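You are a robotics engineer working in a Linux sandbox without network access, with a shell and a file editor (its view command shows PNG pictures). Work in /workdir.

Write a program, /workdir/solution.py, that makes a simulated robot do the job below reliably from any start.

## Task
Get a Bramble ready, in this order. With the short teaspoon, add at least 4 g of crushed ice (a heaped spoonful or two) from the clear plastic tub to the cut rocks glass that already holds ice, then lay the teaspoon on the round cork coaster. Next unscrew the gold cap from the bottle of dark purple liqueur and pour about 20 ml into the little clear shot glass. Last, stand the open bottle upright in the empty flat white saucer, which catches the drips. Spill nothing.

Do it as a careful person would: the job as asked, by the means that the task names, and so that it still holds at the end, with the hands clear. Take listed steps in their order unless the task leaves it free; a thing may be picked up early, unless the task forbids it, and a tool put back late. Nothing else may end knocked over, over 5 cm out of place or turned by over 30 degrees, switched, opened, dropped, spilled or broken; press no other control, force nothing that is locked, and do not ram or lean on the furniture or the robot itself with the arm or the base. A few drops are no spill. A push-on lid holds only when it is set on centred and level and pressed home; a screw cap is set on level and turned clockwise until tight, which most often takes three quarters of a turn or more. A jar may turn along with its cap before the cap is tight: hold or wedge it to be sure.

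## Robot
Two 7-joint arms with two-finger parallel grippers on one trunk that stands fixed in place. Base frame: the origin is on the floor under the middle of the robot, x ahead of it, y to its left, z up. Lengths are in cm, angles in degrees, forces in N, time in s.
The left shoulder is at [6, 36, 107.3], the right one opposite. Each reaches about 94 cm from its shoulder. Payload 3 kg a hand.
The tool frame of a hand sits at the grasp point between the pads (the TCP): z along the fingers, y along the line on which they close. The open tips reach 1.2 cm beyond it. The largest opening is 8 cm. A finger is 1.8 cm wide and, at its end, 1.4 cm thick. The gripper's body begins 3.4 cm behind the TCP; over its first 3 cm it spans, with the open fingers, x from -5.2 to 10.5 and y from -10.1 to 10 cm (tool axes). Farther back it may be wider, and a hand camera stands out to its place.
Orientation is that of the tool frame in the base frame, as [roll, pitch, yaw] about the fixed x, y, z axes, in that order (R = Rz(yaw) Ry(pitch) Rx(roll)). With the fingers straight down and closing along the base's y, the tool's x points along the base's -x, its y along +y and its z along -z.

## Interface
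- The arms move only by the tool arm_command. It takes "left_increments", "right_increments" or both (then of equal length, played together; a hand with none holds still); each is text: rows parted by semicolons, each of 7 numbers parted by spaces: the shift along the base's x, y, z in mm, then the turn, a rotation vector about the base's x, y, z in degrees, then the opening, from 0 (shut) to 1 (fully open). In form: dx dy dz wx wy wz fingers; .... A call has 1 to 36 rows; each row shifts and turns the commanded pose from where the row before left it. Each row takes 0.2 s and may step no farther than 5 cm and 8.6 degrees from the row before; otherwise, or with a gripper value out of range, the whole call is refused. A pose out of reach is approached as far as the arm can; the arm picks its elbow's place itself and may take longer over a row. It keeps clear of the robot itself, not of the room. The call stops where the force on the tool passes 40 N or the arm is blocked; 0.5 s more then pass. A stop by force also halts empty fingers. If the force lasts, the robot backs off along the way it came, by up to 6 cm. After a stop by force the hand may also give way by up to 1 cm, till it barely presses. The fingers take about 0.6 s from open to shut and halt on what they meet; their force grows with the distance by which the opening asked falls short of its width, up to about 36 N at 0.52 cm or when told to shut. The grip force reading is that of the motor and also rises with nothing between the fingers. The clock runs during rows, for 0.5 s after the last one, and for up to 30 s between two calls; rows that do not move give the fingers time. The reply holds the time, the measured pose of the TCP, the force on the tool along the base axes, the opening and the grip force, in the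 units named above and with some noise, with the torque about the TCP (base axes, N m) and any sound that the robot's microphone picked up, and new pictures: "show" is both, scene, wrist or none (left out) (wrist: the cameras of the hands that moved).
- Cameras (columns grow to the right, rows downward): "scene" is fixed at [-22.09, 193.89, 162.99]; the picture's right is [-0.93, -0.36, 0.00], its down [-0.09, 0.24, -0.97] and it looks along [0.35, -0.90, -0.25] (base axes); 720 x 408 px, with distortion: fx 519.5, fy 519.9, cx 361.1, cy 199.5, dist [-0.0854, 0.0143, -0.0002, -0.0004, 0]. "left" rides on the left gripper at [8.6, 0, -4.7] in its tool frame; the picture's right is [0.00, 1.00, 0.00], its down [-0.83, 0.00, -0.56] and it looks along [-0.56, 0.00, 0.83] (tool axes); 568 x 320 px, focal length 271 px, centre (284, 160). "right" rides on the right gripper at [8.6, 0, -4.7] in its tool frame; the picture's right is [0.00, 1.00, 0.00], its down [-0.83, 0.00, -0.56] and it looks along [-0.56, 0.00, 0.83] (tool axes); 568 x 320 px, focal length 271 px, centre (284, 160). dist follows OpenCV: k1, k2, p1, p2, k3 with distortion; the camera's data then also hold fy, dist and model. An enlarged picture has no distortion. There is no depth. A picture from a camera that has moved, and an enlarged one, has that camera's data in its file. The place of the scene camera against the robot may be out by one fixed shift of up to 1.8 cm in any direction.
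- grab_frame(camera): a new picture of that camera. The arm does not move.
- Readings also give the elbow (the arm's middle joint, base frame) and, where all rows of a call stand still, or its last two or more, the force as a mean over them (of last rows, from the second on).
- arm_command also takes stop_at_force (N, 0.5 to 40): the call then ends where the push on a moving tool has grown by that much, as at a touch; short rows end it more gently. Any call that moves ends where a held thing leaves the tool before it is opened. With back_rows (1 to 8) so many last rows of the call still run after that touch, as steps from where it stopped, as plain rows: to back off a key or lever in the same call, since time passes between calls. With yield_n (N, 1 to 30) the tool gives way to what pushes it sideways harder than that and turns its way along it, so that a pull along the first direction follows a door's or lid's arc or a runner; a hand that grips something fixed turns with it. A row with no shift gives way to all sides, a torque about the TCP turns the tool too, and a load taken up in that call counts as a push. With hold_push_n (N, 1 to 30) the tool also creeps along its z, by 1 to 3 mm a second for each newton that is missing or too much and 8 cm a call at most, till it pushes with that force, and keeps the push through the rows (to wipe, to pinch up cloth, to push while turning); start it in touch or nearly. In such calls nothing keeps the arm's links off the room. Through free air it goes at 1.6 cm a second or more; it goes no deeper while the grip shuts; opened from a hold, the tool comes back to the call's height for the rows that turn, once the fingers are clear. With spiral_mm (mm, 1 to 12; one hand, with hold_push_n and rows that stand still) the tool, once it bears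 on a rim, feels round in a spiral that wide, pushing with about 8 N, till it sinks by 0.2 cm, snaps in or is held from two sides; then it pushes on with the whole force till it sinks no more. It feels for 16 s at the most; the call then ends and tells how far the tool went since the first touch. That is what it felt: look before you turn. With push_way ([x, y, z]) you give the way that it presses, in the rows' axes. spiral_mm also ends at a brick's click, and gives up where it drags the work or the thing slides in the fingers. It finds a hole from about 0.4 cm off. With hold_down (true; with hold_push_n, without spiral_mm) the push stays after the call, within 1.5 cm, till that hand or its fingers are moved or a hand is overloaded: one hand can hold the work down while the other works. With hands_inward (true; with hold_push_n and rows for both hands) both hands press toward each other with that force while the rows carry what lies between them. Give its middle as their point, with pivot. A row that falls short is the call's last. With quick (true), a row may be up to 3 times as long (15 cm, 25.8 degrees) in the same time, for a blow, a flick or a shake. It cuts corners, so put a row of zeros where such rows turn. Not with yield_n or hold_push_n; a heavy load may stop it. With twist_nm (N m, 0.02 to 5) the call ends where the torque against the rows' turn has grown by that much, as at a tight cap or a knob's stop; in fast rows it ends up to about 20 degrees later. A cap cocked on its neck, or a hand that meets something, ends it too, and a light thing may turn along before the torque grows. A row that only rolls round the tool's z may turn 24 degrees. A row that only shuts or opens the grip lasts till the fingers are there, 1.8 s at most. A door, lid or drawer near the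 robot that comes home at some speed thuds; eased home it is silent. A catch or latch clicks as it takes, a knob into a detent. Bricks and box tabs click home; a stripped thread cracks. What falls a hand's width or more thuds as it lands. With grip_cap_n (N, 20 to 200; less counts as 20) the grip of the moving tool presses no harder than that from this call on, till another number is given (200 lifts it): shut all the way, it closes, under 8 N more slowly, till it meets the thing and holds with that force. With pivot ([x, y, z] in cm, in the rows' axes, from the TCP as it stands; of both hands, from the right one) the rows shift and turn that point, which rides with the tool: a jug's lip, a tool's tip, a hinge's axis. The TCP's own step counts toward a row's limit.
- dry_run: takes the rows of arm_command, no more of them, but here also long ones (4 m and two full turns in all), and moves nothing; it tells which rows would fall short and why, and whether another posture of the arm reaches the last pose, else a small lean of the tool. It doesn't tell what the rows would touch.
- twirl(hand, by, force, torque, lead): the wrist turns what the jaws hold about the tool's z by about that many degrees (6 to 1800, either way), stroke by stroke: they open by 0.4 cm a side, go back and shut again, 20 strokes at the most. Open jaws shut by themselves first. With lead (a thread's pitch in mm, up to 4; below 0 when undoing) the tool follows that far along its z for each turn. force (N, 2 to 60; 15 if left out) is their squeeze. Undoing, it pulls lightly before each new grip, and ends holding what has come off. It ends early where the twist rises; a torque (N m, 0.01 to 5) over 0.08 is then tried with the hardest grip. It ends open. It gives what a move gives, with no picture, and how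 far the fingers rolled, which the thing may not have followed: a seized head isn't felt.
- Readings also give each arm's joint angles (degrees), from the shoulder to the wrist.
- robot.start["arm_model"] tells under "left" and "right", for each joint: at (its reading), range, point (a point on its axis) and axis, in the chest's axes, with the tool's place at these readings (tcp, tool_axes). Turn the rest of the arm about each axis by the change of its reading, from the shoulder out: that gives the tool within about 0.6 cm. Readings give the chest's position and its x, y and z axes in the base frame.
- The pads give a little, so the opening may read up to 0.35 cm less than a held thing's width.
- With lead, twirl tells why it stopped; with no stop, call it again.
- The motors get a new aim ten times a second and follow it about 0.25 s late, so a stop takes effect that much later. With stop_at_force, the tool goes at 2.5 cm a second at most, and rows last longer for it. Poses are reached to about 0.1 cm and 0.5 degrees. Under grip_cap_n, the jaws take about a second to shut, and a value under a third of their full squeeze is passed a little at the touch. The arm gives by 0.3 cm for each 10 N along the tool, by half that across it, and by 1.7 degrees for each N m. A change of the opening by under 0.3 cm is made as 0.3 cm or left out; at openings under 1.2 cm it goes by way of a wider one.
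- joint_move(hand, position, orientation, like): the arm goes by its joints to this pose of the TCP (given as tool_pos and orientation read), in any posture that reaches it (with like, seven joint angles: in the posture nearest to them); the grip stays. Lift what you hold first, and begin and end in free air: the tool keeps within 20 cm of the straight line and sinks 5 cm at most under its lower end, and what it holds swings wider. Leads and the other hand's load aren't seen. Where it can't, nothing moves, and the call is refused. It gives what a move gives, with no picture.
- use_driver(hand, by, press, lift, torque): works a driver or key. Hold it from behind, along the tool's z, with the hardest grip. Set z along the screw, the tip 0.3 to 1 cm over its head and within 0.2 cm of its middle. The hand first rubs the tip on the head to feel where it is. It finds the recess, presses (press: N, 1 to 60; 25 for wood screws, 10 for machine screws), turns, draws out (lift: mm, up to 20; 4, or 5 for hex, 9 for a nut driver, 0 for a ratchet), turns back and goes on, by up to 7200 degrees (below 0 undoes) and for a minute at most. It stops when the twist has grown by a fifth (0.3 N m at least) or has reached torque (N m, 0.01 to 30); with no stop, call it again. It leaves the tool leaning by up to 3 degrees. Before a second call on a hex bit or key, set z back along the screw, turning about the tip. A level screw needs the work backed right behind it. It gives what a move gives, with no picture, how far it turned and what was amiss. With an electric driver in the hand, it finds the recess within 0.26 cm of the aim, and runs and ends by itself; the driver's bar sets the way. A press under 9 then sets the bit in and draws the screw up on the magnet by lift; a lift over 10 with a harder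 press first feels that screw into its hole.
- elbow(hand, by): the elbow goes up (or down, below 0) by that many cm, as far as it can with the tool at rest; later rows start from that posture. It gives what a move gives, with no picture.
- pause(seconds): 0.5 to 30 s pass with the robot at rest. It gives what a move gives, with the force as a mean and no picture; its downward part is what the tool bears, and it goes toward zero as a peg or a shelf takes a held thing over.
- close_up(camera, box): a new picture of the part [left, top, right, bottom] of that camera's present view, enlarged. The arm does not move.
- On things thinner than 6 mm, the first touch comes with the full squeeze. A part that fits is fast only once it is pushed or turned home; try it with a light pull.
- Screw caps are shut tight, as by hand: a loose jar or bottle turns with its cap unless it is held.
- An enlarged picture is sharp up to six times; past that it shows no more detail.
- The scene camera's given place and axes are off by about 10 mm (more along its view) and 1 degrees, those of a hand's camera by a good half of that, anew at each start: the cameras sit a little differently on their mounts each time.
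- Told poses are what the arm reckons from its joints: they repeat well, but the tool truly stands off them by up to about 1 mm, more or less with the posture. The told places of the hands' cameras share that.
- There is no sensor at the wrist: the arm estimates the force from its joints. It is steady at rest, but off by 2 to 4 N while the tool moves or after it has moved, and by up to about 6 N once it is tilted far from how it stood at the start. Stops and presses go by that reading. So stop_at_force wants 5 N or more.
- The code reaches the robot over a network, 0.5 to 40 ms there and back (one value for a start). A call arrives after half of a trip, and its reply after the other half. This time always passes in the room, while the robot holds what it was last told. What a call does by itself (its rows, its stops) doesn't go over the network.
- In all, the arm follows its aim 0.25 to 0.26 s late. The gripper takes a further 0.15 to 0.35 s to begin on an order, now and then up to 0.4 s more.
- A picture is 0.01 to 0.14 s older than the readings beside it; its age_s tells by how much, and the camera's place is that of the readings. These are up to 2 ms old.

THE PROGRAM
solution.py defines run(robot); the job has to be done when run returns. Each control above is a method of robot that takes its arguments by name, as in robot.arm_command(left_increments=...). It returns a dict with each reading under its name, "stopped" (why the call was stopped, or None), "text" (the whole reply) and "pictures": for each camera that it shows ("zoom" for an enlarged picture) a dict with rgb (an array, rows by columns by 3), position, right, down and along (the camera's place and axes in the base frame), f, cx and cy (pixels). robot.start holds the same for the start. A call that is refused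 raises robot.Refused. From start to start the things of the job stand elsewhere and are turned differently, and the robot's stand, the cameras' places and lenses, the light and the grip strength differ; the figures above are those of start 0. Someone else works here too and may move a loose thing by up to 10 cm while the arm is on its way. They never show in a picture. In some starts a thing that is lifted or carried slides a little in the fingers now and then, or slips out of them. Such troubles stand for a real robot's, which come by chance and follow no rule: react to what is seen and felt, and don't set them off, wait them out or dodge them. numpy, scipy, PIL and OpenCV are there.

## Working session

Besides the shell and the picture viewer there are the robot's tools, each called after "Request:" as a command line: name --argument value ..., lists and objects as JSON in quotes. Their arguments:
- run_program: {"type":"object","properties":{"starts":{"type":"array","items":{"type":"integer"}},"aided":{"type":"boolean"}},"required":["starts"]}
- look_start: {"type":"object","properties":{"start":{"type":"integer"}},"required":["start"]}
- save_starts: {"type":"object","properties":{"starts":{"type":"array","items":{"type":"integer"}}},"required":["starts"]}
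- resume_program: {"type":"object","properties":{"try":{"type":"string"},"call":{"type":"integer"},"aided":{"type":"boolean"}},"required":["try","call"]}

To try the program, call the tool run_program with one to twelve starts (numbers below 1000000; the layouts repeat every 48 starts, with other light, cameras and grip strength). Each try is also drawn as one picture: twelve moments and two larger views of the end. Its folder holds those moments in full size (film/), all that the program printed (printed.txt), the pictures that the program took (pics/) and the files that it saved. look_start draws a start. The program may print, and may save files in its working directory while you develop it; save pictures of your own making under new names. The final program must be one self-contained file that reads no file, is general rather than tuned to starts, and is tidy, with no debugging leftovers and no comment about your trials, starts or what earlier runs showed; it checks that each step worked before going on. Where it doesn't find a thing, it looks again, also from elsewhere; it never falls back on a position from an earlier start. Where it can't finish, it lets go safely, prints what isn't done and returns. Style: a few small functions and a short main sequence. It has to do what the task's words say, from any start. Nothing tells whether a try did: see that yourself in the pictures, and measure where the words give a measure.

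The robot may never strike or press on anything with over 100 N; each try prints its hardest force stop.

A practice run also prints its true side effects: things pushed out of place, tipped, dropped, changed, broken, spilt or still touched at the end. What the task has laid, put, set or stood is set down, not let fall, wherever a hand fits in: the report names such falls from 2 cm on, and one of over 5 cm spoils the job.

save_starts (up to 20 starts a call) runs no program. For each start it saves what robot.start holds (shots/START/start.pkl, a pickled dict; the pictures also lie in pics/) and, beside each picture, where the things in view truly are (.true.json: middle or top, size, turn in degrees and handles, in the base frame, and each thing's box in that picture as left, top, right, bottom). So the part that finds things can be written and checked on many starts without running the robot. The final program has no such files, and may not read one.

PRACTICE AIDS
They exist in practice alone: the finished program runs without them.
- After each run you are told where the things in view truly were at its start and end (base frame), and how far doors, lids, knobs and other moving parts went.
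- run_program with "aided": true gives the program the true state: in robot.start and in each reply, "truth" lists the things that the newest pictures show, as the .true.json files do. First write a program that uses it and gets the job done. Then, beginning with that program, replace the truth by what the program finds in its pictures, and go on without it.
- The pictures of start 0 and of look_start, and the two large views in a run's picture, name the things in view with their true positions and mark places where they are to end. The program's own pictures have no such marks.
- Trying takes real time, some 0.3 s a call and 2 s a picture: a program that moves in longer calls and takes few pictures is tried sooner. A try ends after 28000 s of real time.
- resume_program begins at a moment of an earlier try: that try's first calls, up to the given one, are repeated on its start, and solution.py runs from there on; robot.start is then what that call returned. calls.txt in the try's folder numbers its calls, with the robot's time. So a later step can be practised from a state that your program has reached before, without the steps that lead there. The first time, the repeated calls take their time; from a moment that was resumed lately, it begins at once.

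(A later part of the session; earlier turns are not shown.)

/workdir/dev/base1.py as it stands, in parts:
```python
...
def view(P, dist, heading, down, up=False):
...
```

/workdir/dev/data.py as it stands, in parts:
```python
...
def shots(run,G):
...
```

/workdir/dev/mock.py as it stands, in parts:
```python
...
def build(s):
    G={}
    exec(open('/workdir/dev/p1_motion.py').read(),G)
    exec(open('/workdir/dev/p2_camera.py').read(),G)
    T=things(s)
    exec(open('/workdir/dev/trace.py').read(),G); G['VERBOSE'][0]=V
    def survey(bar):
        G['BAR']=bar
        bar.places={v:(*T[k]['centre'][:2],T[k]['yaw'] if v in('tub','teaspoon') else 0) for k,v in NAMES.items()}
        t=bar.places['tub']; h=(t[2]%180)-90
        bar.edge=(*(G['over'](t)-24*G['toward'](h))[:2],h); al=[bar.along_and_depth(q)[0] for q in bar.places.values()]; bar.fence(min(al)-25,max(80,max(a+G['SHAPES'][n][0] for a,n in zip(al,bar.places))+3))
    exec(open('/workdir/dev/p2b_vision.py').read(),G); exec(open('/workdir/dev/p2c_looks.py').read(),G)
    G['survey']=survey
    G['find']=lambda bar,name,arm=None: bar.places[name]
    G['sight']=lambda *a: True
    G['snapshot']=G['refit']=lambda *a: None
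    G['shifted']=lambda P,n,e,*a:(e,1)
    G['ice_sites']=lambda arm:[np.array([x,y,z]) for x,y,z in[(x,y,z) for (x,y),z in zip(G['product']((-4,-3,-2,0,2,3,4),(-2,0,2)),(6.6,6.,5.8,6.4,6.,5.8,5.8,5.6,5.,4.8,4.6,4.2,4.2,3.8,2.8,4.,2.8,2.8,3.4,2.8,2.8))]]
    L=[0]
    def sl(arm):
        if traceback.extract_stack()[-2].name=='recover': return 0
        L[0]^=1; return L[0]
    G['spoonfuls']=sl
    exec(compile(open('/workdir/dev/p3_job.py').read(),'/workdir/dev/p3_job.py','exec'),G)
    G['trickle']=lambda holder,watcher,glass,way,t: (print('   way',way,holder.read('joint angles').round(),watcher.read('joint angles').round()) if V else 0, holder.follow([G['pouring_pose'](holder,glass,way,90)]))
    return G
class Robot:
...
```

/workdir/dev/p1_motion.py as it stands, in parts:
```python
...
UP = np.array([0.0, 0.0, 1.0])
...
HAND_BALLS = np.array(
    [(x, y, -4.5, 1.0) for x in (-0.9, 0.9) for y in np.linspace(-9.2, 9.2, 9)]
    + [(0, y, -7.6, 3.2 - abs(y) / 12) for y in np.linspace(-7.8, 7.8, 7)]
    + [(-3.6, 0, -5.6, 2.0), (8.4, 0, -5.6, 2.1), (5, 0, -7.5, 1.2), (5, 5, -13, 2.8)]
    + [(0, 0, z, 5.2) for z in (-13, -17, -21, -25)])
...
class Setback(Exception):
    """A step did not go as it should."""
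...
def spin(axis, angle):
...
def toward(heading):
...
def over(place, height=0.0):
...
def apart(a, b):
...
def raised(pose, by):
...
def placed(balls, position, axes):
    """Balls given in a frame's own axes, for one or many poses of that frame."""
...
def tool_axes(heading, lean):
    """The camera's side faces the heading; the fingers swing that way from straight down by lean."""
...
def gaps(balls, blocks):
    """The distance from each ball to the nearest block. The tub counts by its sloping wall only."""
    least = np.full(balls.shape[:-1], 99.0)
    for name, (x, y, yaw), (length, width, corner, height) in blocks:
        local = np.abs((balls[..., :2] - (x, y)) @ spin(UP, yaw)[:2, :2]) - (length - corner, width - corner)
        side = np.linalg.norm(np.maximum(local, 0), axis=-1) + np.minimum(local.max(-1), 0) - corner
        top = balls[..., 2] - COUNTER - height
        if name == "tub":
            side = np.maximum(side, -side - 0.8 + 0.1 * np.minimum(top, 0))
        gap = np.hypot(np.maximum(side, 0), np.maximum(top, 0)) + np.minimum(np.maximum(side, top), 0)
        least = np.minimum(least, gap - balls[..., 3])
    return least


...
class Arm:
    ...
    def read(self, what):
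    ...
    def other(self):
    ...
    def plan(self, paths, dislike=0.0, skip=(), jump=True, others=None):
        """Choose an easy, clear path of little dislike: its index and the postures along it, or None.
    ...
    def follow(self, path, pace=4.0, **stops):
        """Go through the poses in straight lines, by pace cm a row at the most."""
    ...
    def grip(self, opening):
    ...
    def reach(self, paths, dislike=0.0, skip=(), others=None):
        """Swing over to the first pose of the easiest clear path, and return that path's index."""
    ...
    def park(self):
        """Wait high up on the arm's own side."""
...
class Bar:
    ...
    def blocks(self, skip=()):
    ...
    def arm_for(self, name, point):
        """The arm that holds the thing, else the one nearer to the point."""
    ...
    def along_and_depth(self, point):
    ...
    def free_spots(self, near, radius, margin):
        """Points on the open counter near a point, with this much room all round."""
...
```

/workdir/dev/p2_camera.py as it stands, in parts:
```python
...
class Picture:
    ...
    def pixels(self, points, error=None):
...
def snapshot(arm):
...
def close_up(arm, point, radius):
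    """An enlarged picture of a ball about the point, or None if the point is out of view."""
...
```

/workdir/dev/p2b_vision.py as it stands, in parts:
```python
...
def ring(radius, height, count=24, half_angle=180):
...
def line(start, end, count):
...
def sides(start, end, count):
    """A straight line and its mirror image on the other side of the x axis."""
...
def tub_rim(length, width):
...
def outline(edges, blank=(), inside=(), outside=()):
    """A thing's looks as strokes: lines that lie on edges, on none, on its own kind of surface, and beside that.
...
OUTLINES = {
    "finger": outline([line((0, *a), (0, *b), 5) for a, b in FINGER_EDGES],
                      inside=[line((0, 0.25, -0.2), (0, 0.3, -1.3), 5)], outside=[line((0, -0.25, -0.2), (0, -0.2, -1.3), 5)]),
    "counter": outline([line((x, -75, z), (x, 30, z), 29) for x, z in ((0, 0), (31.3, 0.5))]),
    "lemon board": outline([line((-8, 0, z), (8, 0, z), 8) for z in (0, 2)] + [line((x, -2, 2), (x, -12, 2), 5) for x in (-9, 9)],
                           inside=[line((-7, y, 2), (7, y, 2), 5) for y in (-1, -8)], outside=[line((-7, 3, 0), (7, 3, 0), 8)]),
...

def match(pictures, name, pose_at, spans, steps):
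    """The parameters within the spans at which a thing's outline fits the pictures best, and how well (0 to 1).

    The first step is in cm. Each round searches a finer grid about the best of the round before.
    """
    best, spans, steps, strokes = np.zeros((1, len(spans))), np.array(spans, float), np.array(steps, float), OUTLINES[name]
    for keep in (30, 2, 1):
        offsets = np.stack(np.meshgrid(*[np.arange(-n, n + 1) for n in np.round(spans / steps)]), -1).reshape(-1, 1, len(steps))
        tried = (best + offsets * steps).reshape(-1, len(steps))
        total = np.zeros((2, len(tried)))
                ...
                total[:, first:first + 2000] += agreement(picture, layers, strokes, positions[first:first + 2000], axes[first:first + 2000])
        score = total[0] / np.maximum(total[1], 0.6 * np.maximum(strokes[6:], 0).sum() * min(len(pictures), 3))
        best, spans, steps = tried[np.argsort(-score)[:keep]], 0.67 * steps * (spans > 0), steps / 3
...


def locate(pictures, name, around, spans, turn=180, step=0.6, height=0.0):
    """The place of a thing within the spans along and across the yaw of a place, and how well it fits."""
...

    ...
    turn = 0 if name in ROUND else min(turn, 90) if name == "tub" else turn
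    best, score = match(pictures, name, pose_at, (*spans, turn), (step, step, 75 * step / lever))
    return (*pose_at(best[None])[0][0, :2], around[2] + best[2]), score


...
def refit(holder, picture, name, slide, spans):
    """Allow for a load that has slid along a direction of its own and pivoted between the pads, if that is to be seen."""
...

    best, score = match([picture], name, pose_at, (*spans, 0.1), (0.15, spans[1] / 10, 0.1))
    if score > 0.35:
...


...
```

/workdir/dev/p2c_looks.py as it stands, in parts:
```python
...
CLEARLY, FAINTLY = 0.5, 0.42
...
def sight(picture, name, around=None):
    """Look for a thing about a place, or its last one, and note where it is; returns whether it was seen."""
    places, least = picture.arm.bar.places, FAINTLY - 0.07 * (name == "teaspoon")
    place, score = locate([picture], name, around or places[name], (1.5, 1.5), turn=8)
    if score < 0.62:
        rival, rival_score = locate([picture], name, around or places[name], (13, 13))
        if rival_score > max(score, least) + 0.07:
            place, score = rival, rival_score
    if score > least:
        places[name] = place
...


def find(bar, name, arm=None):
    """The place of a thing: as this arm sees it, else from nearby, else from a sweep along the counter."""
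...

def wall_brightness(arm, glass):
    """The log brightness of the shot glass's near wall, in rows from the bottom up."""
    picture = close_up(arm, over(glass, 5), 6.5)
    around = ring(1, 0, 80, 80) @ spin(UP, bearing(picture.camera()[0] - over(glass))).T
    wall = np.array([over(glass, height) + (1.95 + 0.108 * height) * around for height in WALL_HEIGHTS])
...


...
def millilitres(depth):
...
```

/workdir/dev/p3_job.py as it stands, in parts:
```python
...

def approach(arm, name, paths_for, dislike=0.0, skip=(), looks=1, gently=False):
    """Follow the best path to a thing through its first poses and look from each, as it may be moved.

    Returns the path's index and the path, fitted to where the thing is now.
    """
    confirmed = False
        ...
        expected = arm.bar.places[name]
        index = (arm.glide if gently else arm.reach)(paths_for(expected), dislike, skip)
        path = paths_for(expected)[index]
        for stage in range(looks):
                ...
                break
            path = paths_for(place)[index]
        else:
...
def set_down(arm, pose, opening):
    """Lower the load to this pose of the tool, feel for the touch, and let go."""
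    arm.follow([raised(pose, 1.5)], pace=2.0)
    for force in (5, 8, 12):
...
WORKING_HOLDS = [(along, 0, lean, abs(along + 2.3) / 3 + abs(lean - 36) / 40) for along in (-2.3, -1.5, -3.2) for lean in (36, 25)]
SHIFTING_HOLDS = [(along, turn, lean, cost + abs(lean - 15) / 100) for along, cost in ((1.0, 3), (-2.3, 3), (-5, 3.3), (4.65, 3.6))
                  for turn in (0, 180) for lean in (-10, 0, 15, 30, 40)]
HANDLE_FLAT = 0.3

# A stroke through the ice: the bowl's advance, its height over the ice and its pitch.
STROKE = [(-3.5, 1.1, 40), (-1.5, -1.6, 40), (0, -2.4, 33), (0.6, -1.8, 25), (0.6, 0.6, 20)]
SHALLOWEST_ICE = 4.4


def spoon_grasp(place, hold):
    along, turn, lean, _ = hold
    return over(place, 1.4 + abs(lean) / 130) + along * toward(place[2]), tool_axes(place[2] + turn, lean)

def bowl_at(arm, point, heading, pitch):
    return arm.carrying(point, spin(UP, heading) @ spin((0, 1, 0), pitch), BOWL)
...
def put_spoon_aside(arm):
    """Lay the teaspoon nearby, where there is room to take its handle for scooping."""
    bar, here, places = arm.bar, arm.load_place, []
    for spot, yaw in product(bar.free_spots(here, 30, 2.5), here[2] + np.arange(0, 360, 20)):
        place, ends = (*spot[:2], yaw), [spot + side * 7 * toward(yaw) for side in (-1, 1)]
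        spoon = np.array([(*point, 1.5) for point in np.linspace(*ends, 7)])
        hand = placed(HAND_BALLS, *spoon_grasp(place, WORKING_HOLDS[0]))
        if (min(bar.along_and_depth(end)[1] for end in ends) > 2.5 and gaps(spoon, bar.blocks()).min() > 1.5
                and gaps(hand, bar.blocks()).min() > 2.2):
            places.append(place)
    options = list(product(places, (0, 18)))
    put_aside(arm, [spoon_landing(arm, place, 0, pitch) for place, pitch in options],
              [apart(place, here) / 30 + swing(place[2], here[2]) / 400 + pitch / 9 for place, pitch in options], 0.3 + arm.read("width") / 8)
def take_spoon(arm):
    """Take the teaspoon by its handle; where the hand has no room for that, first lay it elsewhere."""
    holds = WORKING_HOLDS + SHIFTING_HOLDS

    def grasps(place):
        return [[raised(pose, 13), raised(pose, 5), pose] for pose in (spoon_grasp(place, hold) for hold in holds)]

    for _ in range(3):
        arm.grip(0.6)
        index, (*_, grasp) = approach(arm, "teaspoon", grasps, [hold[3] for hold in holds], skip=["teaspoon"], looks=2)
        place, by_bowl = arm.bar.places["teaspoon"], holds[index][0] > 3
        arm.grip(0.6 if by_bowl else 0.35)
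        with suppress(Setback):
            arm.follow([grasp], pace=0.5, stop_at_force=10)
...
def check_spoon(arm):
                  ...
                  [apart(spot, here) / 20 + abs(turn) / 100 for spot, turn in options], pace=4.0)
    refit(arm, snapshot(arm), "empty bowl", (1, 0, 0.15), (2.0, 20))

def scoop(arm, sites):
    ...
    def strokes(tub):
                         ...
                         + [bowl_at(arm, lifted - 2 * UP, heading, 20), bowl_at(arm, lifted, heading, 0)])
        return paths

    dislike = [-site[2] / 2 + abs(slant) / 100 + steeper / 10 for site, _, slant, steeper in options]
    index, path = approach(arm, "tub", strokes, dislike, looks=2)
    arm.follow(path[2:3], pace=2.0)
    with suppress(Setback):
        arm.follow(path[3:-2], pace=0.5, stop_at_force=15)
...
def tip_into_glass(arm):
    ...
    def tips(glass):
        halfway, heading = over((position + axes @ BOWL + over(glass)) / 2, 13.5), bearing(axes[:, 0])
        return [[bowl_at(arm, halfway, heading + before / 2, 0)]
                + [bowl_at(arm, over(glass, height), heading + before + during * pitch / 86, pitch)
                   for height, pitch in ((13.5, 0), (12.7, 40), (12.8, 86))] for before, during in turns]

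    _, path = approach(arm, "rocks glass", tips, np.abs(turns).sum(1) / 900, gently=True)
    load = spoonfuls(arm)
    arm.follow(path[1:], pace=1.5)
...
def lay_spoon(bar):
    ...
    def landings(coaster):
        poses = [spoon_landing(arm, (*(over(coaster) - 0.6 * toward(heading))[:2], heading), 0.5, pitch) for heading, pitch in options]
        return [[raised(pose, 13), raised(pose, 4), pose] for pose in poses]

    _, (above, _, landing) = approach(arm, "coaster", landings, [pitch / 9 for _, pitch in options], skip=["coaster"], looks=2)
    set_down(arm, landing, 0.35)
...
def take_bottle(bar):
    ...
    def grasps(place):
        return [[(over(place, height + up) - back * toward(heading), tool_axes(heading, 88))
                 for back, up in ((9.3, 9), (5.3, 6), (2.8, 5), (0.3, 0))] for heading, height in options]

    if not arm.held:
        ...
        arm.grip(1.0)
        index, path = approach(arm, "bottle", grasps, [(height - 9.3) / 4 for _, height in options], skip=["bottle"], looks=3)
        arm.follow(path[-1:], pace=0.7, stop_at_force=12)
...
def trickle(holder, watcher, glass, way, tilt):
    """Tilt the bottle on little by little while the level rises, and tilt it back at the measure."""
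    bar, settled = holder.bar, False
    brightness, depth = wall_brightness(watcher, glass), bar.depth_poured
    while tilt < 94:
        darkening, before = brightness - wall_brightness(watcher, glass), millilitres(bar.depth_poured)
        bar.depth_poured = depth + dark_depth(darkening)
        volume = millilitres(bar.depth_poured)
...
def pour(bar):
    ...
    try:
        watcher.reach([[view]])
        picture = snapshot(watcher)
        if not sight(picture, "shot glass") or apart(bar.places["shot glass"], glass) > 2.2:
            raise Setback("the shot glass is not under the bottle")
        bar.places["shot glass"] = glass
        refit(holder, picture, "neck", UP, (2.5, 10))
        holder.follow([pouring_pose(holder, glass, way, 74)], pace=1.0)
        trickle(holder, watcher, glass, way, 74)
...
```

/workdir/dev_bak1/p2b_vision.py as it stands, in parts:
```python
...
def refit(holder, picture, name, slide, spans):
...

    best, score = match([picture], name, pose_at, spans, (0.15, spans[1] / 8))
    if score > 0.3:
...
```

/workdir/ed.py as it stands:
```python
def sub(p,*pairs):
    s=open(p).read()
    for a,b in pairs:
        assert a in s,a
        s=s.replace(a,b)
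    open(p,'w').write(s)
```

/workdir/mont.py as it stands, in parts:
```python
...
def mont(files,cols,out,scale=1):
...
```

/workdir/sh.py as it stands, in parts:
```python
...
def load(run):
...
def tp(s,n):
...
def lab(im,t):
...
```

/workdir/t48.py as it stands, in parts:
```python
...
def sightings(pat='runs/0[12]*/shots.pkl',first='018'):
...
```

```bash
cd /workdir && grep -h "refit neck" runs/01[89]*/log.txt; cp -r dev dev_bak2 && python3 - <<'EOF'
from ed import sub
sub('dev/p1_motion.py',
('"""The distance from each ball to the nearest block. The tub counts by its sloping wall only."""','"""The distance from each ball to the nearest block. The tub and the rocks glass count by their walls only."""'),
('        if name == "tub":\n','        if name in ("tub", "rocks glass"):\n'))
sub('dev/p2c_looks.py',
('''    places, least = picture.arm.bar.places, FAINTLY - 0.07 * (name == "teaspoon")
    place, score = locate([picture], name, around or places[name], (1.5, 1.5), turn=8)
    if score < 0.62:
        rival, rival_score = locate([picture], name, around or places[name], (13, 13))
        if rival_score > max(score, least) + 0.07:
''','''    places, least = picture.arm.bar.places, FAINTLY - 0.07 * (name == "teaspoon")
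    around = around or places[name]
    place, score = locate([picture], name, around, (1.5, 1.5), turn=8)
    if score < 0.62:
        rival, rival_score = locate([picture], name, around, (12, 12), turn=180 if name == "teaspoon" else 25)
        if rival_score > max(least + 0.07, score + 0.04 + 0.015 * apart(rival, around)):
'''),
('''def wall_brightness(arm, glass):
    """The log brightness of the shot glass's near wall, in rows from the bottom up."""
    picture = close_up(arm, over(glass, 5), 6.5)
''','''def wall_brightness(picture, glass):
    """The log brightness of the shot glass's near wall, in rows from the bottom up."""
'''))
sub('dev/p3_job.py',
('''def approach(arm, name, paths_for, dislike=0.0, skip=(), looks=1, gently=False):
    """Follow the best path to a thing through its first poses and look from each, as it may be moved.

    Returns the path's index and the path, fitted to where the thing is now.
    """''','''def approach(arm, name, ways_to, skip=(), looks=1, gently=False):
    """Follow the best path to a thing through its first poses and look from each, as it may be moved.

    ways_to gives the paths to a place, and their dislike. Returns the path's index and the path, fitted to where the thing is now.
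    """'''),
('''(paths_for(expected), dislike, skip)
        path = paths_for(expected)[index]''','''(*ways_to(expected), skip)
        path = ways_to(expected)[0][index]'''),
('path = paths_for(place)[index]','path = ways_to(place)[0][index]'),
('arm.follow([raised(pose, 1.5)], pace=2.0)','arm.follow([raised(pose, 1.5)], pace=2.0, stop_at_force=15)'),
('''                  for turn in (0, 180) for lean in (-10, 0, 15, 30, 40)]
''','''                  for turn in (0, 180) for lean in (-10, 0, 15, 30, 40)]
SKEW_HOLDS = [(along, turn + skew, lean, 4 + abs(skew) / 30 + abs(lean - 15) / 100) for along in (-2.3, -5)
              for turn in (0, 180) for skew in (-60, -40, -20, 20, 40, 60) for lean in (0, 20, 40)]
'''),
('''def bowl_at(''','''def spoon_in_grip(place, hold):
    """Where the teaspoon lies once the closing fingers have turned it square to them."""
    yaw = place[2] + (hold[1] + 90) % 180 - 90
    return (*(over(place) + hold[0] * (toward(place[2]) - toward(yaw)))[:2], yaw)


def spoon_room(bar, place):
    """How far the teaspoon would be at this place from other things, and from the counter's edge."""
    balls = np.array([(*(over(place) + along * toward(place[2])), 1.5) for along in range(-7, 8, 2)])
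    return min(gaps(balls, bar.blocks(["teaspoon"])).min(), *(bar.along_and_depth(end)[1] - 1 for end in balls[[0, -1]]))


def bowl_at('''),
('''    bar, here, places = arm.bar, arm.load_place, []
    for spot, yaw in product(bar.free_spots(here, 30, 2.5), here[2] + np.arange(0, 360, 20)):
        place, ends = (*spot[:2], yaw), [spot + side * 7 * toward(yaw) for side in (-1, 1)]
        spoon = np.array([(*point, 1.5) for point in np.linspace(*ends, 7)])
        hand = placed(HAND_BALLS, *spoon_grasp(place, WORKING_HOLDS[0]))
        if (min(bar.along_and_depth(end)[1] for end in ends) > 2.5 and gaps(spoon, bar.blocks()).min() > 1.5
                and gaps(hand, bar.blocks()).min() > 2.2):
            places.append(place)
    options = list(product(places, (0, 18)))
''','''    bar, here = arm.bar, arm.load_place
    places = [(*spot[:2], here[2] + turn) for spot in bar.free_spots(here, 30, 2.5) for turn in range(0, 360, 20)]
    options = [(place, pitch) for place in places if spoon_room(bar, place) > 1.5
               and gaps(placed(HAND_BALLS, *spoon_grasp(place, WORKING_HOLDS[0])), bar.blocks()).min() > 2.2 for pitch in (0, 18)]
'''),
('''    holds = WORKING_HOLDS + SHIFTING_HOLDS

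    def grasps(place):
        return [[raised(pose, 13), raised(pose, 5), pose] for pose in (spoon_grasp(place, hold) for hold in holds)]
''','''    holds = WORKING_HOLDS + SHIFTING_HOLDS + SKEW_HOLDS

    def grasps(place):
        return ([[raised(spoon_grasp(place, hold), up) for up in (13, 5, 0)] for hold in holds],
                [np.inf if hold in SKEW_HOLDS and spoon_room(arm.bar, spoon_in_grip(place, hold)) < -1 else hold[3] for hold in holds])
'''),
('''grasps, [hold[3] for hold in holds], skip=["teaspoon"], looks=2)
        place, by_bowl = arm.bar.places["teaspoon"], holds[index][0] > 3
        arm.grip(0.6 if by_bowl else 0.35)
''','''grasps, skip=["teaspoon"], looks=2)
        place, by_bowl = spoon_in_grip(arm.bar.places["teaspoon"], holds[index]), holds[index][0] > 3
        arm.grip(0.6 if by_bowl or holds[index] in SKEW_HOLDS else 0.35)
'''),
('''        return paths

    dislike = [-site[2] / 2 + abs(slant) / 100 + steeper / 10 for site, _, slant, steeper in options]
    index, path = approach(arm, "tub", strokes, dislike, looks=2)
    arm.follow(path[2:3], pace=2.0)
''','''        return paths, [-site[2] / 2 + abs(slant) / 100 + steeper / 10 for site, _, slant, steeper in options]

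    index, path = approach(arm, "tub", strokes, looks=2)
    arm.follow(path[2:3], pace=2.0, stop_at_force=15)
'''),
('''        return [[bowl_at(arm, halfway, heading + before / 2, 0)]
                + [bowl_at(arm, over(glass, height), heading + before + during * pitch / 86, pitch)
                   for height, pitch in ((13.5, 0), (12.7, 40), (12.8, 86))] for before, during in turns]

    _, path = approach(arm, "rocks glass", tips, np.abs(turns).sum(1) / 900, gently=True)
''','''        paths = [[bowl_at(arm, halfway, heading + before / 2, 0)] for before, _ in turns]
        for (path, (before, during)), (advance, height, pitch) in product(zip(paths, turns), TIPPING):
            way = heading + before + during * pitch / 86
            path.append(bowl_at(arm, over(glass, height) + advance * toward(way), way, pitch))
        return paths, np.abs(turns).sum(1) / 900

    _, path = approach(arm, "rocks glass", tips, gently=True)
'''),
('''SHALLOWEST_ICE = 4.4
''','''SHALLOWEST_ICE = 4.4

# The same for emptying the spoon, from the middle of the rocks glass's foot.
TIPPING = [(-0.9, 13.5, 0), (-1.0, 11.9, 30), (-0.6, 11.7, 86)]
'''),
('''        return [[raised(pose, 13), raised(pose, 4), pose] for pose in poses]

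    _, (above, _, landing) = approach(arm, "coaster", landings, [pitch / 9 for _, pitch in options], skip''','''        return [[raised(pose, 13), raised(pose, 4), pose] for pose in poses], [pitch / 9 for _, pitch in options]

    _, (above, _, landing) = approach(arm, "coaster", landings, skip'''),
('''        return [[(over(place, height + up) - back * toward(heading), tool_axes(heading, 88))
                 for back, up in ((9.3, 9), (5.3, 6), (2.8, 5), (0.3, 0))] for heading, height in options]
''','''        return ([[(over(place, height + up) - back * toward(heading), tool_axes(heading, 88))
                  for back, up in ((9.3, 9), (5.3, 6), (2.8, 5), (0.3, 0))] for heading, height in options],
                [(height - 9.3) / 4 for _, height in options])
'''),
('grasps, [(height - 9.3) / 4 for _, height in options], skip','grasps, skip'),
('''    bar, settled = holder.bar, False
    brightness, depth = wall_brightness(watcher, glass), bar.depth_poured
    while tilt < 94:
        darkening, before = brightness - wall_brightness(watcher, glass), millilitres(bar.depth_poured)
''','''    bar, first, settled = holder.bar, close_up(watcher, over(glass, 5), 6.5), False
    brightness, fit, depth = wall_brightness(first, glass), locate([first], "shot glass", glass, (0.6, 0.6))[1], bar.depth_poured
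    while tilt < 94:
        picture = close_up(watcher, over(glass, 5), 6.5)
        if bar.depth_poured == depth and locate([picture], "shot glass", glass, (0.6, 0.6))[1] < 0.6 * fit:
            raise Setback("the shot glass has been moved")
        darkening, before = brightness - wall_brightness(picture, glass), millilitres(bar.depth_poured)
'''),
('''        watcher.reach([[view]])
        picture = snapshot(watcher)
        if not sight(picture, "shot glass") or apart(bar.places["shot glass"], glass) > 2.2:
            raise Setback("the shot glass is not under the bottle")
        bar.places["shot glass"] = glass
        refit(holder, picture, "neck", UP, (2.5, 10))
''','''        if apart(find(bar, "shot glass"), glass) > 1.2:
            raise Setback("the shot glass is not under the bottle")
        watcher.park()
        watcher.reach([[view]])
        refit(holder, snapshot(watcher), "neck", UP, (2.5, 10))
'''),
)
EOF
cat > t53.py <<'EOF'
"""moved spoon: is there a hold?"""
import sys; sys.path.insert(0,'/workdir/dev')
import mock, numpy as np, collections
rng=np.random.default_rng(int(sys.argv[1])); C=collections.Counter()
for k in range(int(sys.argv[1]),32,2):
    G=mock.build(k); r=mock.Robot(k,G); bar=G['Bar'](r); G['survey'](bar); arm=bar.arm_for('teaspoon',bar.places['tub']); arm.other.park(); arm.grip(.6); p0=bar.places['teaspoon']
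    n=0
    while n<8:
        d=rng.uniform(4,10)*G['toward'](rng.uniform(0,360)); p=(p0[0]+d[0],p0[1]+d[1],p0[2]+rng.uniform(-5,5))
        room=G['spoon_room'](bar,p)
        if room<1: continue
        n+=1; bar.places['teaspoon']=p; got=[]
        def ap(arm,name,ways,skip=(),**kw):
            got.append(arm.plan(*ways(p),skip)); raise StopIteration
        G['approach']=ap
        try: G['take_spoon'](arm)
        except StopIteration: pass
        H=G['WORKING_HOLDS']+G['SHIFTING_HOLDS']+G['SKEW_HOLDS']
        kind='none' if got[0] is None else 'work' if got[0][0]<6 else 'shift' if H[got[0][0]] in G['SHIFTING_HOLDS'] else 'skew'
        C[kind]+=1
        if kind=='none': print(k,'room %.1f'%room,np.round(bar.along_and_depth(p),1),'yaw %.0f'%(p[2]-bar.edge[2]),flush=True)
print(C)
EOF
export OMP_NUM_THREADS=1 OPENBLAS_NUM_THREADS=1; python3 t53.py 0 & python3 t53.py 1; wait
```

```text
  refit neck True off [ 0.  -0.  -0.3] 0 -> [ 0.  -0.  -0.1] -0 w 5.78 shot 62
  refit neck True off [-0.  -0.  -0.1] 0 -> [-0. -0.  0.] 1 w 5.81 shot 53
  refit neck True off [-0.  -0.  -0.1] 0 -> [-0.   0.1 -0.1] 0 w 5.85 shot 37
  refit neck True off [-0.  -0.1 -0.1] -0 -> [ 0.   0.1 -0. ] 1 w 5.77 shot 37
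  refit neck True off [-0.1 -0.1 -0.1] 0 -> [-0.1 -0.2  0.2] 1 w 5.78 shot 48
  refit neck True off [ 0.1 -0.  -0. ] 0 -> [0.1 0.1 0.1] 0 w 5.8 shot 39
3 room 1.5 [ 3.4 14.6] yaw -88
Counter({'shift': 62, 'work': 51, 'skew': 15})
Counter({'work': 52, 'shift': 48, 'skew': 27, 'none': 1})
```

```bash
cd /workdir && cat > t54.py <<'EOF'
from sh import *
for run in sorted(r.split('/')[-2] for r in glob.glob('runs/019*/shots.pkl')):
    S,arms=load(run)
    for i,s in enumerate(S):
        if s['tag']!='check_spoon': continue
        p,R=s['pose']; hold=s['hold']; out=[]
        for side in (.1,.4):
            def pose_at(params):
                tool = R @ spin((0, 1, 0), params[:, 1])
                offsets = hold[0] + params[:, :1] * (hold[1] @ (1,0,.15)) + params[:, 2:] * (0, 1, 0)
                return p + (tool @ offsets[..., None])[..., 0], tool @ hold[1]
            b,sc=match([s['P']],'empty bowl',pose_at,(2,20,side),(.15,2,.1)); out.append((b.round(2),round(float(sc),2)))
        print(run,i,*out,s['truth']['teaspoon']['tilt'])
EOF
python3 t54.py
cat > t55.py <<'EOF'
from sh import *
from t48 import sightings
import types
L=sightings(first=sys.argv[1]); bad=0
for nm,n,s in L:
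    if n not in s['seen'] or s['tag']=='pour': continue
    P=s['P']; P.arm.bar=types.SimpleNamespace(places=dict(s['places'])); P.arm.camera_error=s['error']; t=tp(s,n)
    res=[]
    for k,(r,a) in enumerate([(0,0),(2.5,40),(5,170),(9,280)]):
        P.arm.bar.places[n]=(*(over(t)+r*toward(a+len(nm)*50+s['call']))[:2],t[2]+(3 if r else 0))
        ok=sight(P,n); d=apart(P.arm.bar.places[n],t)
        res.append('-' if not ok else 'ok' if d<1 else 'WRONG%.0f'%d)
    if any(x!='ok' for x in res): print(nm,n,s['tag'],s['held'],res,flush=True)
print(len(L))
EOF
python3 t55.py 019
```

```text
019_start10 16 (array([ 0.27, -0.44,  0.01]), 0.65) (array([ 0.27, -0.44,  0.01]), 0.65) 3
019_start10 22 (array([-0.03,  0.44, -0.08]), 0.64) (array([-0.03,  0.44, -0.08]), 0.64) 2
019_start10 28 (array([-0.05,  0.22,  0.01]), 0.59) (array([-0.05,  0.22,  0.01]), 0.59) 2
019_start2 14 (array([0.1 , 0.22, 0.01]), 0.71) (array([0.1 , 0.22, 0.01]), 0.71) 0
019_start2 20 (array([-0.57, -8.67,  0.02]), 0.71) (array([-0.57, -8.67,  0.02]), 0.71) 9
019_start2 26 (array([-0.45, -6.89,  0.  ]), 0.58) (array([-0.45, -6.89,  0.  ]), 0.58) 7
019_start5 14 (array([0.23, 0.22, 0.01]), 0.49) (array([0.23, 0.22, 0.01]), 0.49) 2
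019_start5 20 (array([-0.05,  0.22,  0.03]), 0.61) (array([-0.05,  0.22,  0.03]), 0.61) 2
019_start5 26 (array([-0.08,  0.  , -0.08]), 0.6) (array([-0.08,  0.  , -0.08]), 0.6) 6
019_start6 19 (array([ 0.62, -5.11, -0.07]), 0.31) (array([ 0.43, -1.78, -0.41]), 0.45) 18
019_start6 25 (array([0.02, 6.  , 0.12]), 0.33) (array([0.02, 6.  , 0.12]), 0.33) 20
019_start7 14 (array([0.05, 0.  , 0.06]), 0.45) (array([0.05, 0.  , 0.06]), 0.45) 0
019_start7 23 (array([ 0.07, -0.89,  0.03]), 0.64) (array([ 0.07, -0.89,  0.03]), 0.64) 3
019_start8 25 (array([-0.1 ,  0.44,  0.07]), 0.59) (array([-0.1 ,  0.44,  0.07]), 0.59) 5
019_start8 31 (array([-0.4 , -4.67,  0.02]), 0.56) (array([-0.4 , -4.67,  0.02]), 0.56) 6
019_start8 37 (array([-0.87, -4.22, -0.08]), 0.55) (array([-0.87, -4.22, -0.08]), 0.55) 5
019_start9 16 (array([-0.18,  1.56, -0.01]), 0.69) (array([-0.18,  1.56, -0.01]), 0.69) 3
019_start9 22 (array([-0.02, -0.67, -0.09]), 0.63) (array([-0.02, -0.67, -0.09]), 0.63) 3
019_start9 28 (array([-0.02,  0.67,  0.  ]), 0.56) (array([-0.02,  0.67,  0.  ]), 0.56) 2
19/11/8 teaspoon find None ['WRONG1', 'ok', 'WRONG2', 'WRONG2']
19/11/15 teaspoon approach None ['ok', 'WRONG1', 'ok', 'ok']
19/2/8 teaspoon find None ['ok', 'ok', 'ok', 'WRONG16']
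19/2/29 teaspoon find None ['ok', 'ok', 'ok', 'WRONG24']
19/5/16 tub approach teaspoon ['ok', 'ok', 'ok', '-']
19/5/17 rocks glass approach teaspoon ['ok', '-', 'ok', '-']
19/6/8 teaspoon find None ['ok', 'ok', 'ok', 'WRONG18']
19/7/8 teaspoon find None ['ok', 'ok', 'ok', 'WRONG16']
19/7/16 tub approach teaspoon ['-', '-', '-', '-']
19/7/19 tub approach teaspoon ['-', '-', '-', '-']
19/9/19 rocks glass approach teaspoon ['ok', 'ok', 'ok', '-']
163
```

```bash
cd /workdir && cat > t56.py <<'EOF'
from sh import *
ims=[]
for run,i in (('019_start2',8),('019_start2',29),('019_start6',8),('019_start7',8),('019_start11',8),('019_start11',15)):
    S,_=load(run); s=S[i]; P=s['P']; P.arm.camera_error=s['error']; n='teaspoon'; t=tp(s,n); nm=f'{run[1:3]}/{run[9:]}/{i}'
    g=(*(over(t)+9*toward(280+len(nm)*50+s['call']))[:2],t[2]+3)
    r,sc=locate([P],n,g,(12,12)); q,qs=locate([P],n,t,(1.5,1.5),8); e=s['edge']
    print(nm,'rival %.2f depth %.1f'%(sc,(over(r)-over(e))@toward(e[2])),'true %.2f err %.1f'%(qs,apart(q,t)),s['truth'][n]['tilt'])
    im=P.rgb.copy()
    for pl,c in ((r,(255,0,0)),(t,(0,255,0))):
        for (x,y),w in zip(P.pixels(over(pl)+OUTLINES[n][:3].T@spin(UP,pl[2]).T),OUTLINES[n][6]):
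            if w>0: cv2.circle(im,(int(x+.5),int(y+.5)),1,c,-1)
    ims.append(lab(im,nm))
mont(ims,3,'v/a.png')
S,_=load('019_start6')
for i in (19,25):
    s=S[i]; p,R=s['pose']; hold=s['hold']
    def pose_at(params):
        tool = R @ spin((0, 1, 0), params[:, 1])
        offsets = hold[0] + params[:, :1] * (hold[1] @ (1,0,.15)) + params[:, 2:3] * (0, 1, 0)
        return p + (tool @ offsets[..., None])[..., 0], tool @ hold[1] @ spin((1,0,0),params[:,3])
    print(match([s['P']],'empty bowl',pose_at,(2,20,.4,20),(.15,2,.1,10)), s['truth']['teaspoon'])
EOF
python3 t56.py
```

```text
19/2/8 rival 0.57 depth -0.1 true 0.52 err 0.3 0
19/2/29 rival 0.50 depth 29.1 true 0.50 err 0.0 2
19/6/8 rival 0.57 depth -0.6 true 0.58 err 0.0 0
19/7/8 rival 0.52 depth -0.1 true 0.50 err 0.1 0
19/11/8 rival 0.50 depth 3.5 true 0.50 err 1.4 0
19/11/15 rival 0.59 depth 11.1 true 0.59 err 0.2 18
(array([ 0.42, -1.78, -0.34, -4.44]), np.float64(0.4697736740112305)) {'name': 'teaspoon', 'centre': [50.8, 30.8, 103.0], 'size': [14.0, 2.9, 1.4], 'yaw': 94.0, 'tilt': 18, 'foot_top_z': [101.8, 104.2], 'handles': [[51.0, 28.9, 103.0]], 't': 125.8, 'held': True}
(array([  0.9 , -10.  ,  -0.49,  14.44]), np.float64(0.40596529642740886)) {'name': 'teaspoon', 'centre': [57.0, 19.5, 103.0], 'size': [14.0, 2.9, 1.4], 'yaw': -86.0, 'tilt': 20, 'foot_top_z': [101.8, 104.2], 'handles': [[56.9, 21.4, 103.0]], 't': 159.5, 'held': True}
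```

View /workdir/v/a.png

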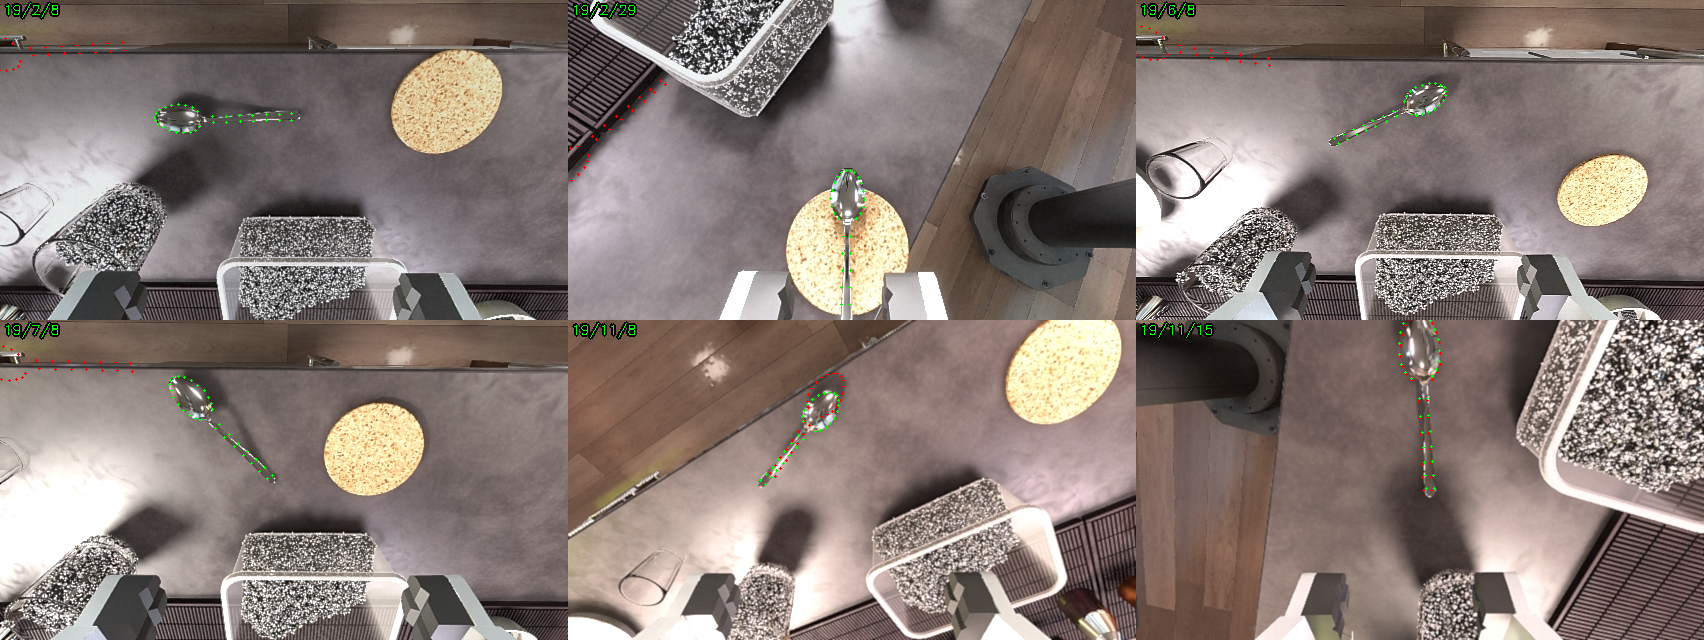

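```bash
cd /workdir && python3 - <<'EOF'
from ed import sub
sub('dev/p2b_vision.py',
('def match(pictures, name, pose_at, spans, steps):','def match(pictures, name, pose_at, spans, steps, share=0.6):'),
('''    The first step is in cm. Each round''','''    At least this share of the outline should be in view. The first step is in cm. Each round'''),
('''Each round searches a finer grid about the best of the round before.
''','''
    Each round searches a finer grid about the best of the round before.
'''),
('np.maximum(total[1], 0.6 * ','np.maximum(total[1], share * '),
('turn=180, step=0.6, height=0.0):','turn=180, step=0.6, height=0.0, share=0.6):'),
('(step, step, 75 * step / lever))','(step, step, 75 * step / lever), share)'),
('(*spans, 0.1), (0.15','spans, (0.15'))
s=open('dev/p2b_vision.py').read().replace('is in cm. \n','is in cm.\n'); open('dev/p2b_vision.py','w').write(s)
sub('dev/p2c_looks.py',('turn=180 if name == "teaspoon" else 25)','turn=180 if name == "teaspoon" else 25, share=0.9)'))
sub('dev/p3_job.py',('(2.0, 20))','(2.0, 20, 0.5))'),('(2.5, 10))','(2.5, 10, 0.1))'))
EOF
export OMP_NUM_THREADS=1 OPENBLAS_NUM_THREADS=1; python3 t55.py 018
```

```text
18/0/8 teaspoon find None ['ok', '-', '-', '-']
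18/0/18 rocks glass approach teaspoon ['ok', 'WRONG1', '-', '-']
18/0/23 tub approach teaspoon ['ok', 'ok', '-', 'WRONG8']
18/0/35 tub approach teaspoon ['ok', '-', '-', '-']
18/0/47 tub approach teaspoon ['ok', 'WRONG2', '-', '-']
18/0/57 bottle approach None ['ok', '-', '-', '-']
18/0/58 bottle approach None ['ok', '-', '-', '-']
18/0/61 shot glass find None ['ok', '-', '-', 'WRONG21']
18/0/101 bottle find None ['WRONG1', 'WRONG1', 'WRONG1', 'WRONG1']
18/2/16 tub approach teaspoon ['ok', 'ok', '-', '-']
18/2/17 rocks glass approach teaspoon ['ok', '-', '-', '-']
18/2/22 tub approach teaspoon ['ok', 'ok', 'ok', 'WRONG8']
18/2/28 tub approach teaspoon ['ok', 'ok', 'WRONG3', 'WRONG10']
18/2/33 tub approach teaspoon ['ok', 'ok', 'WRONG12', 'WRONG12']
18/5/16 tub approach teaspoon ['ok', '-', '-', '-']
18/5/17 rocks glass approach teaspoon ['ok', '-', '-', '-']
18/5/21 tub approach teaspoon ['ok', 'ok', 'WRONG3', 'ok']
18/5/22 tub approach teaspoon ['ok', 'ok', '-', '-']
18/5/24 tub approach teaspoon ['ok', 'ok', '-', 'WRONG13']
18/5/25 tub approach teaspoon ['ok', 'ok', 'WRONG5', '-']
18/5/30 tub approach teaspoon ['ok', 'ok', 'WRONG4', 'WRONG12']
18/5/31 tub approach teaspoon ['ok', 'ok', 'WRONG4', 'ok']
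18/5/32 rocks glass approach teaspoon ['ok', '-', 'ok', '-']
18/5/37 tub approach teaspoon ['ok', 'WRONG2', 'ok', 'ok']
18/5/38 rocks glass approach teaspoon ['ok', '-', '-', '-']
18/5/44 rocks glass approach teaspoon ['ok', '-', '-', 'WRONG11']
18/5/48 tub approach teaspoon ['ok', 'ok', 'WRONG12', 'WRONG12']
18/8/15 tub approach teaspoon ['ok', 'ok', 'WRONG3', 'ok']
18/8/16 tub approach teaspoon ['ok', 'ok', '-', '-']
18/8/17 rocks glass approach teaspoon ['ok', '-', '-', '-']
18/8/18 rocks glass find None ['ok', 'WRONG2', 'ok', 'ok']
18/8/19 rocks glass approach teaspoon ['ok', '-', '-', '-']
18/8/24 tub approach teaspoon ['ok', '-', '-', '-']
18/8/25 rocks glass approach teaspoon ['ok', 'ok', '-', '-']
18/8/30 tub approach teaspoon ['ok', 'ok', '-', '-']
18/8/31 rocks glass approach teaspoon ['ok', '-', 'ok', 'ok']
18/8/36 tub approach teaspoon ['ok', 'ok', 'ok', '-']
18/8/37 rocks glass approach teaspoon ['ok', '-', '-', '-']
18/8/41 coaster approach teaspoon ['ok', '-', '-', '-']
18/8/43 coaster approach teaspoon ['ok', '-', '-', '-']
18/8/44 coaster approach teaspoon ['ok', '-', '-', '-']
19/10/18 tub approach teaspoon ['ok', 'WRONG1', '-', '-']
19/10/19 rocks glass approach teaspoon ['ok', '-', '-', '-']
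19/10/23 tub approach teaspoon ['ok', '-', '-', '-']
19/10/24 tub approach teaspoon ['ok', '-', '-', '-']
19/10/25 rocks glass approach teaspoon ['ok', '-', '-', '-']
19/10/34 bottle approach None ['ok', 'WRONG1', 'ok', 'WRONG1']
19/10/35 bottle approach None ['ok', '-', '-', '-']
19/11/8 teaspoon find None ['WRONG1', 'ok', 'WRONG2', 'WRONG2']
19/11/15 teaspoon approach None ['ok', 'WRONG1', 'ok', 'ok']
19/2/16 tub approach teaspoon ['ok', 'ok', '-', '-']
19/2/17 rocks glass approach teaspoon ['ok', '-', '-', '-']
19/2/22 tub approach teaspoon ['ok', 'ok', '-', 'WRONG8']
19/2/27 coaster approach teaspoon ['ok', 'ok', 'ok', '-']
19/2/33 bottle approach None ['ok', 'WRONG2', 'ok', 'ok']
19/5/16 tub approach teaspoon ['ok', 'ok', '-', '-']
19/5/17 rocks glass approach teaspoon ['ok', '-', '-', '-']
19/5/21 tub approach teaspoon ['ok', 'ok', 'WRONG3', '-']
19/5/22 tub approach teaspoon ['ok', 'ok', '-', '-']
19/5/23 rocks glass approach teaspoon ['ok', 'ok', '-', '-']
19/5/33 bottle approach None ['ok', '-', '-', '-']
19/6/20 tub approach teaspoon ['ok', 'ok', 'WRONG3', 'ok']
19/6/21 tub approach teaspoon ['ok', 'ok', 'WRONG3', 'ok']
19/6/22 rocks glass approach teaspoon ['ok', 'ok', '-', '-']
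19/6/26 tub approach teaspoon ['ok', 'ok', '-', '-']
19/7/15 tub approach teaspoon ['ok', 'ok', '-', '-']
19/7/16 tub approach teaspoon ['-', '-', '-', '-']
19/7/18 tub approach teaspoon ['ok', 'ok', '-', '-']
19/7/19 tub approach teaspoon ['-', '-', '-', '-']
19/7/20 rocks glass approach teaspoon ['ok', '-', '-', '-']
19/7/24 tub approach teaspoon ['ok', 'ok', '-', '-']
19/8/27 tub approach teaspoon ['ok', 'ok', '-', '-']
19/8/28 rocks glass approach teaspoon ['ok', '-', '-', '-']
19/8/34 rocks glass approach teaspoon ['ok', '-', '-', '-']
19/8/38 coaster approach teaspoon ['ok', '-', '-', '-']
19/8/39 coaster approach teaspoon ['ok', '-', '-', '-']
19/8/44 bottle approach None ['ok', 'ok', '-', '-']
19/9/17 tub approach teaspoon ['ok', 'ok', 'WRONG4', 'ok']
19/9/18 tub approach teaspoon ['ok', 'ok', '-', '-']
19/9/19 rocks glass approach teaspoon ['ok', 'ok', '-', '-']
19/9/23 tub approach teaspoon ['ok', 'ok', '-', '-']
19/9/24 tub approach teaspoon ['ok', 'ok', '-', '-']
19/9/25 rocks glass approach teaspoon ['ok', '-', '-', '-']
19/9/35 bottle approach None ['ok', '-', '-', '-']
278
```

```bash
cd /workdir && grep -H "MOVED" runs/01*/log.txt runs/01*/printed.txt | cut -c1-170 | sort -u | awk -F: '{split($1,a,"/"); k=a[2] $2; if(!(k in s)){s[k]=1; print a[2], $2}}'; ls -d runs/* | wc -l
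```

```text
013_start1   ** MOVED teaspoon [50.2, 23.5, 90.7] -> [50.9, 16.5, 90.7] 140.0 0 t 26.1 hands [49.47, 24.11, 91.44] [40.44, -60.11, 132.07]
016_start1   ** MOVED teaspoon [50.2, 23.5, 90.7] -> [51.9, 30.9, 90.7] 148.0 18 t 39.0 hands [49.45, 24.08, 96.5] [40.35, -60.13, 132.02] last picture (
016_start12   ** MOVED teaspoon [63.6, 50.4, 91.5] -> [62.5, 51.4, 91.2] -134.0 18 t 149.5 hands [65.03, 52.38, 92.86] [40.35, -60.18, 132.04] last pictu
019_start11   ** MOVED teaspoon [53.  10.8 90.7] -> [59.6 12.  90.7] yaw 109.0 111.0 tilt 18 t 73.2 75.7
019_start6   ** MOVED teaspoon [47.4 23.7 90.7] -> [48.4 28.1 90.7] yaw 97.0 94.0 tilt 11 t 97.6 100.0
019_start6   ** MOVED teaspoon [48.5 28.2 90.7] -> [48.9 29.8 90.7] yaw 94.0 94.0 tilt 18 t 100.0 102.7
019_start8   ** MOVED teaspoon [ 46.9 -29.2  90.7] -> [ 52.1 -26.8  90.7] yaw -168.0 -169.0 tilt 17 t 73.0 75.8
019_start8   ** MOVED teaspoon [ 52.1 -26.8  90.7] -> [ 55.9 -25.1  90.7] yaw -169.0 -168.0 tilt 18 t 75.8 78.8
35
```

```bash
cd /workdir && cat > t57.py <<'EOF'
from sh import *
from t48 import sightings
L=[(nm,s) for nm,n,s in sightings(first='018') if n=='tub' and s['held']][::2]
def corners(l,w,r): return [np.array([(sx*(l-r+r*np.cos(a)),sy*(w-r+r*np.sin(a)),8.6) for a in np.radians([10,33,57,80])]) for sx in(-1,1) for sy in(-1,1)]
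E=tub_rim(8.9, 6.3) + tub_rim(8.2, 5.6); I=sides((-5, 2, 3), (5, 2, 3), 6); O=[ring(15, 3, 12)]
BL=sides((10,5.95,8.6),(14,5.95,8.6),3)+sides((-10,5.95,8.6),(-14,5.95,8.6),3)
BS=[line((x,y,8.6),(x,y*1.5,8.6),2) for x in(-8.55,8.55) for y in(-7.5,7.5)]
C=corners(8.9,6.3,2.3)+corners(8.2,5.6,1.6)
CAND={'old':outline(E,inside=I,outside=O),'corners':outline(E+C,inside=I,outside=O),'blank':outline(E,BL+BS,I,O),'both':outline(E+C,BL+BS,I,O)}
for c in sys.argv[1:]:
    OUTLINES['tub']=CAND[c]; n='tub'; T=[]; W=[]
    for nm,s in L:
        pl=tp(s,n); P=s['P']; P.arm.camera_error=s['error']
        q,sc=locate([P],n,pl,(1.5,1.5),8); T.append(sc)
        W.append(max(locate([P],n,(*(over(pl)+r*toward(pl[2]+k))[:2],pl[2]),(1.5,1.5),8)[1] for r in (4,8) for k in (0,90,180,270)))
    print(c,'true',np.sort(T),'\n  wrong',np.sort(W)[::-1])
EOF
export OMP_NUM_THREADS=1 OPENBLAS_NUM_THREADS=1; python3 t57.py old corners > /tmp/a & python3 t57.py blank both; wait; cat /tmp/a
```

```text
blank true [0.48 0.48 0.52 0.53 0.54 0.54 0.54 0.56 0.6  0.6  0.61 0.62 0.63 0.64 0.67 0.68 0.68 0.69 0.69 0.71 0.72 0.72 0.73 0.74 0.75 0.75 0.75 0.76 0.76 0.76 0.76 0.76 0.78 0.79 0.8  0.8 ] 
  wrong [0.64 0.62 0.62 0.61 0.61 0.6  0.58 0.58 0.58 0.58 0.58 0.57 0.55 0.55 0.54 0.54 0.53 0.52 0.51 0.5  0.5  0.49 0.48 0.48 0.47 0.47 0.46 0.46 0.46 0.44 0.44 0.44 0.43 0.41 0.41 0.37]
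both true [0.53 0.55 0.55 0.56 0.56 0.58 0.59 0.59 0.62 0.62 0.62 0.62 0.63 0.63 0.65 0.67 0.68 0.7  0.71 0.71 0.72 0.73 0.74 0.74 0.75 0.75 0.75 0.76 0.76 0.77 0.77 0.78 0.78 0.79 0.8  0.82] 
  wrong [0.5  0.5  0.49 0.49 0.46 0.46 0.46 0.46 0.45 0.45 0.44 0.44 0.44 0.43 0.43 0.43 0.43 0.43 0.42 0.4  0.4  0.4  0.39 0.39 0.39 0.38 0.37 0.37 0.37 0.37 0.35 0.34 0.34 0.33 0.32 0.32]
old true [0.48 0.51 0.55 0.56 0.57 0.58 0.59 0.59 0.59 0.6  0.63 0.65 0.67 0.68 0.69 0.7  0.71 0.73 0.73 0.73 0.73 0.73 0.74 0.75 0.75 0.76 0.77 0.77 0.77 0.77 0.77 0.78 0.78 0.78 0.81 0.82] 
  wrong [0.64 0.64 0.63 0.61 0.6  0.59 0.59 0.58 0.58 0.58 0.58 0.57 0.56 0.56 0.55 0.55 0.54 0.53 0.53 0.53 0.52 0.51 0.51 0.5  0.49 0.49 0.49 0.49 0.47 0.46 0.45 0.44 0.44 0.43 0.43 0.42]
corners true [0.5  0.53 0.55 0.58 0.6  0.6  0.62 0.62 0.63 0.63 0.63 0.64 0.65 0.66 0.69 0.69 0.7  0.71 0.71 0.73 0.74 0.74 0.75 0.76 0.76 0.76 0.76 0.77 0.77 0.77 0.77 0.78 0.8  0.8  0.81 0.83] 
  wrong [0.51 0.51 0.5  0.5  0.47 0.47 0.46 0.46 0.45 0.45 0.45 0.44 0.44 0.43 0.42 0.42 0.42 0.42 0.42 0.41 0.41 0.41 0.41 0.38 0.38 0.38 0.38 0.37 0.37 0.37 0.35 0.35 0.34 0.33 0.33 0.31]
```

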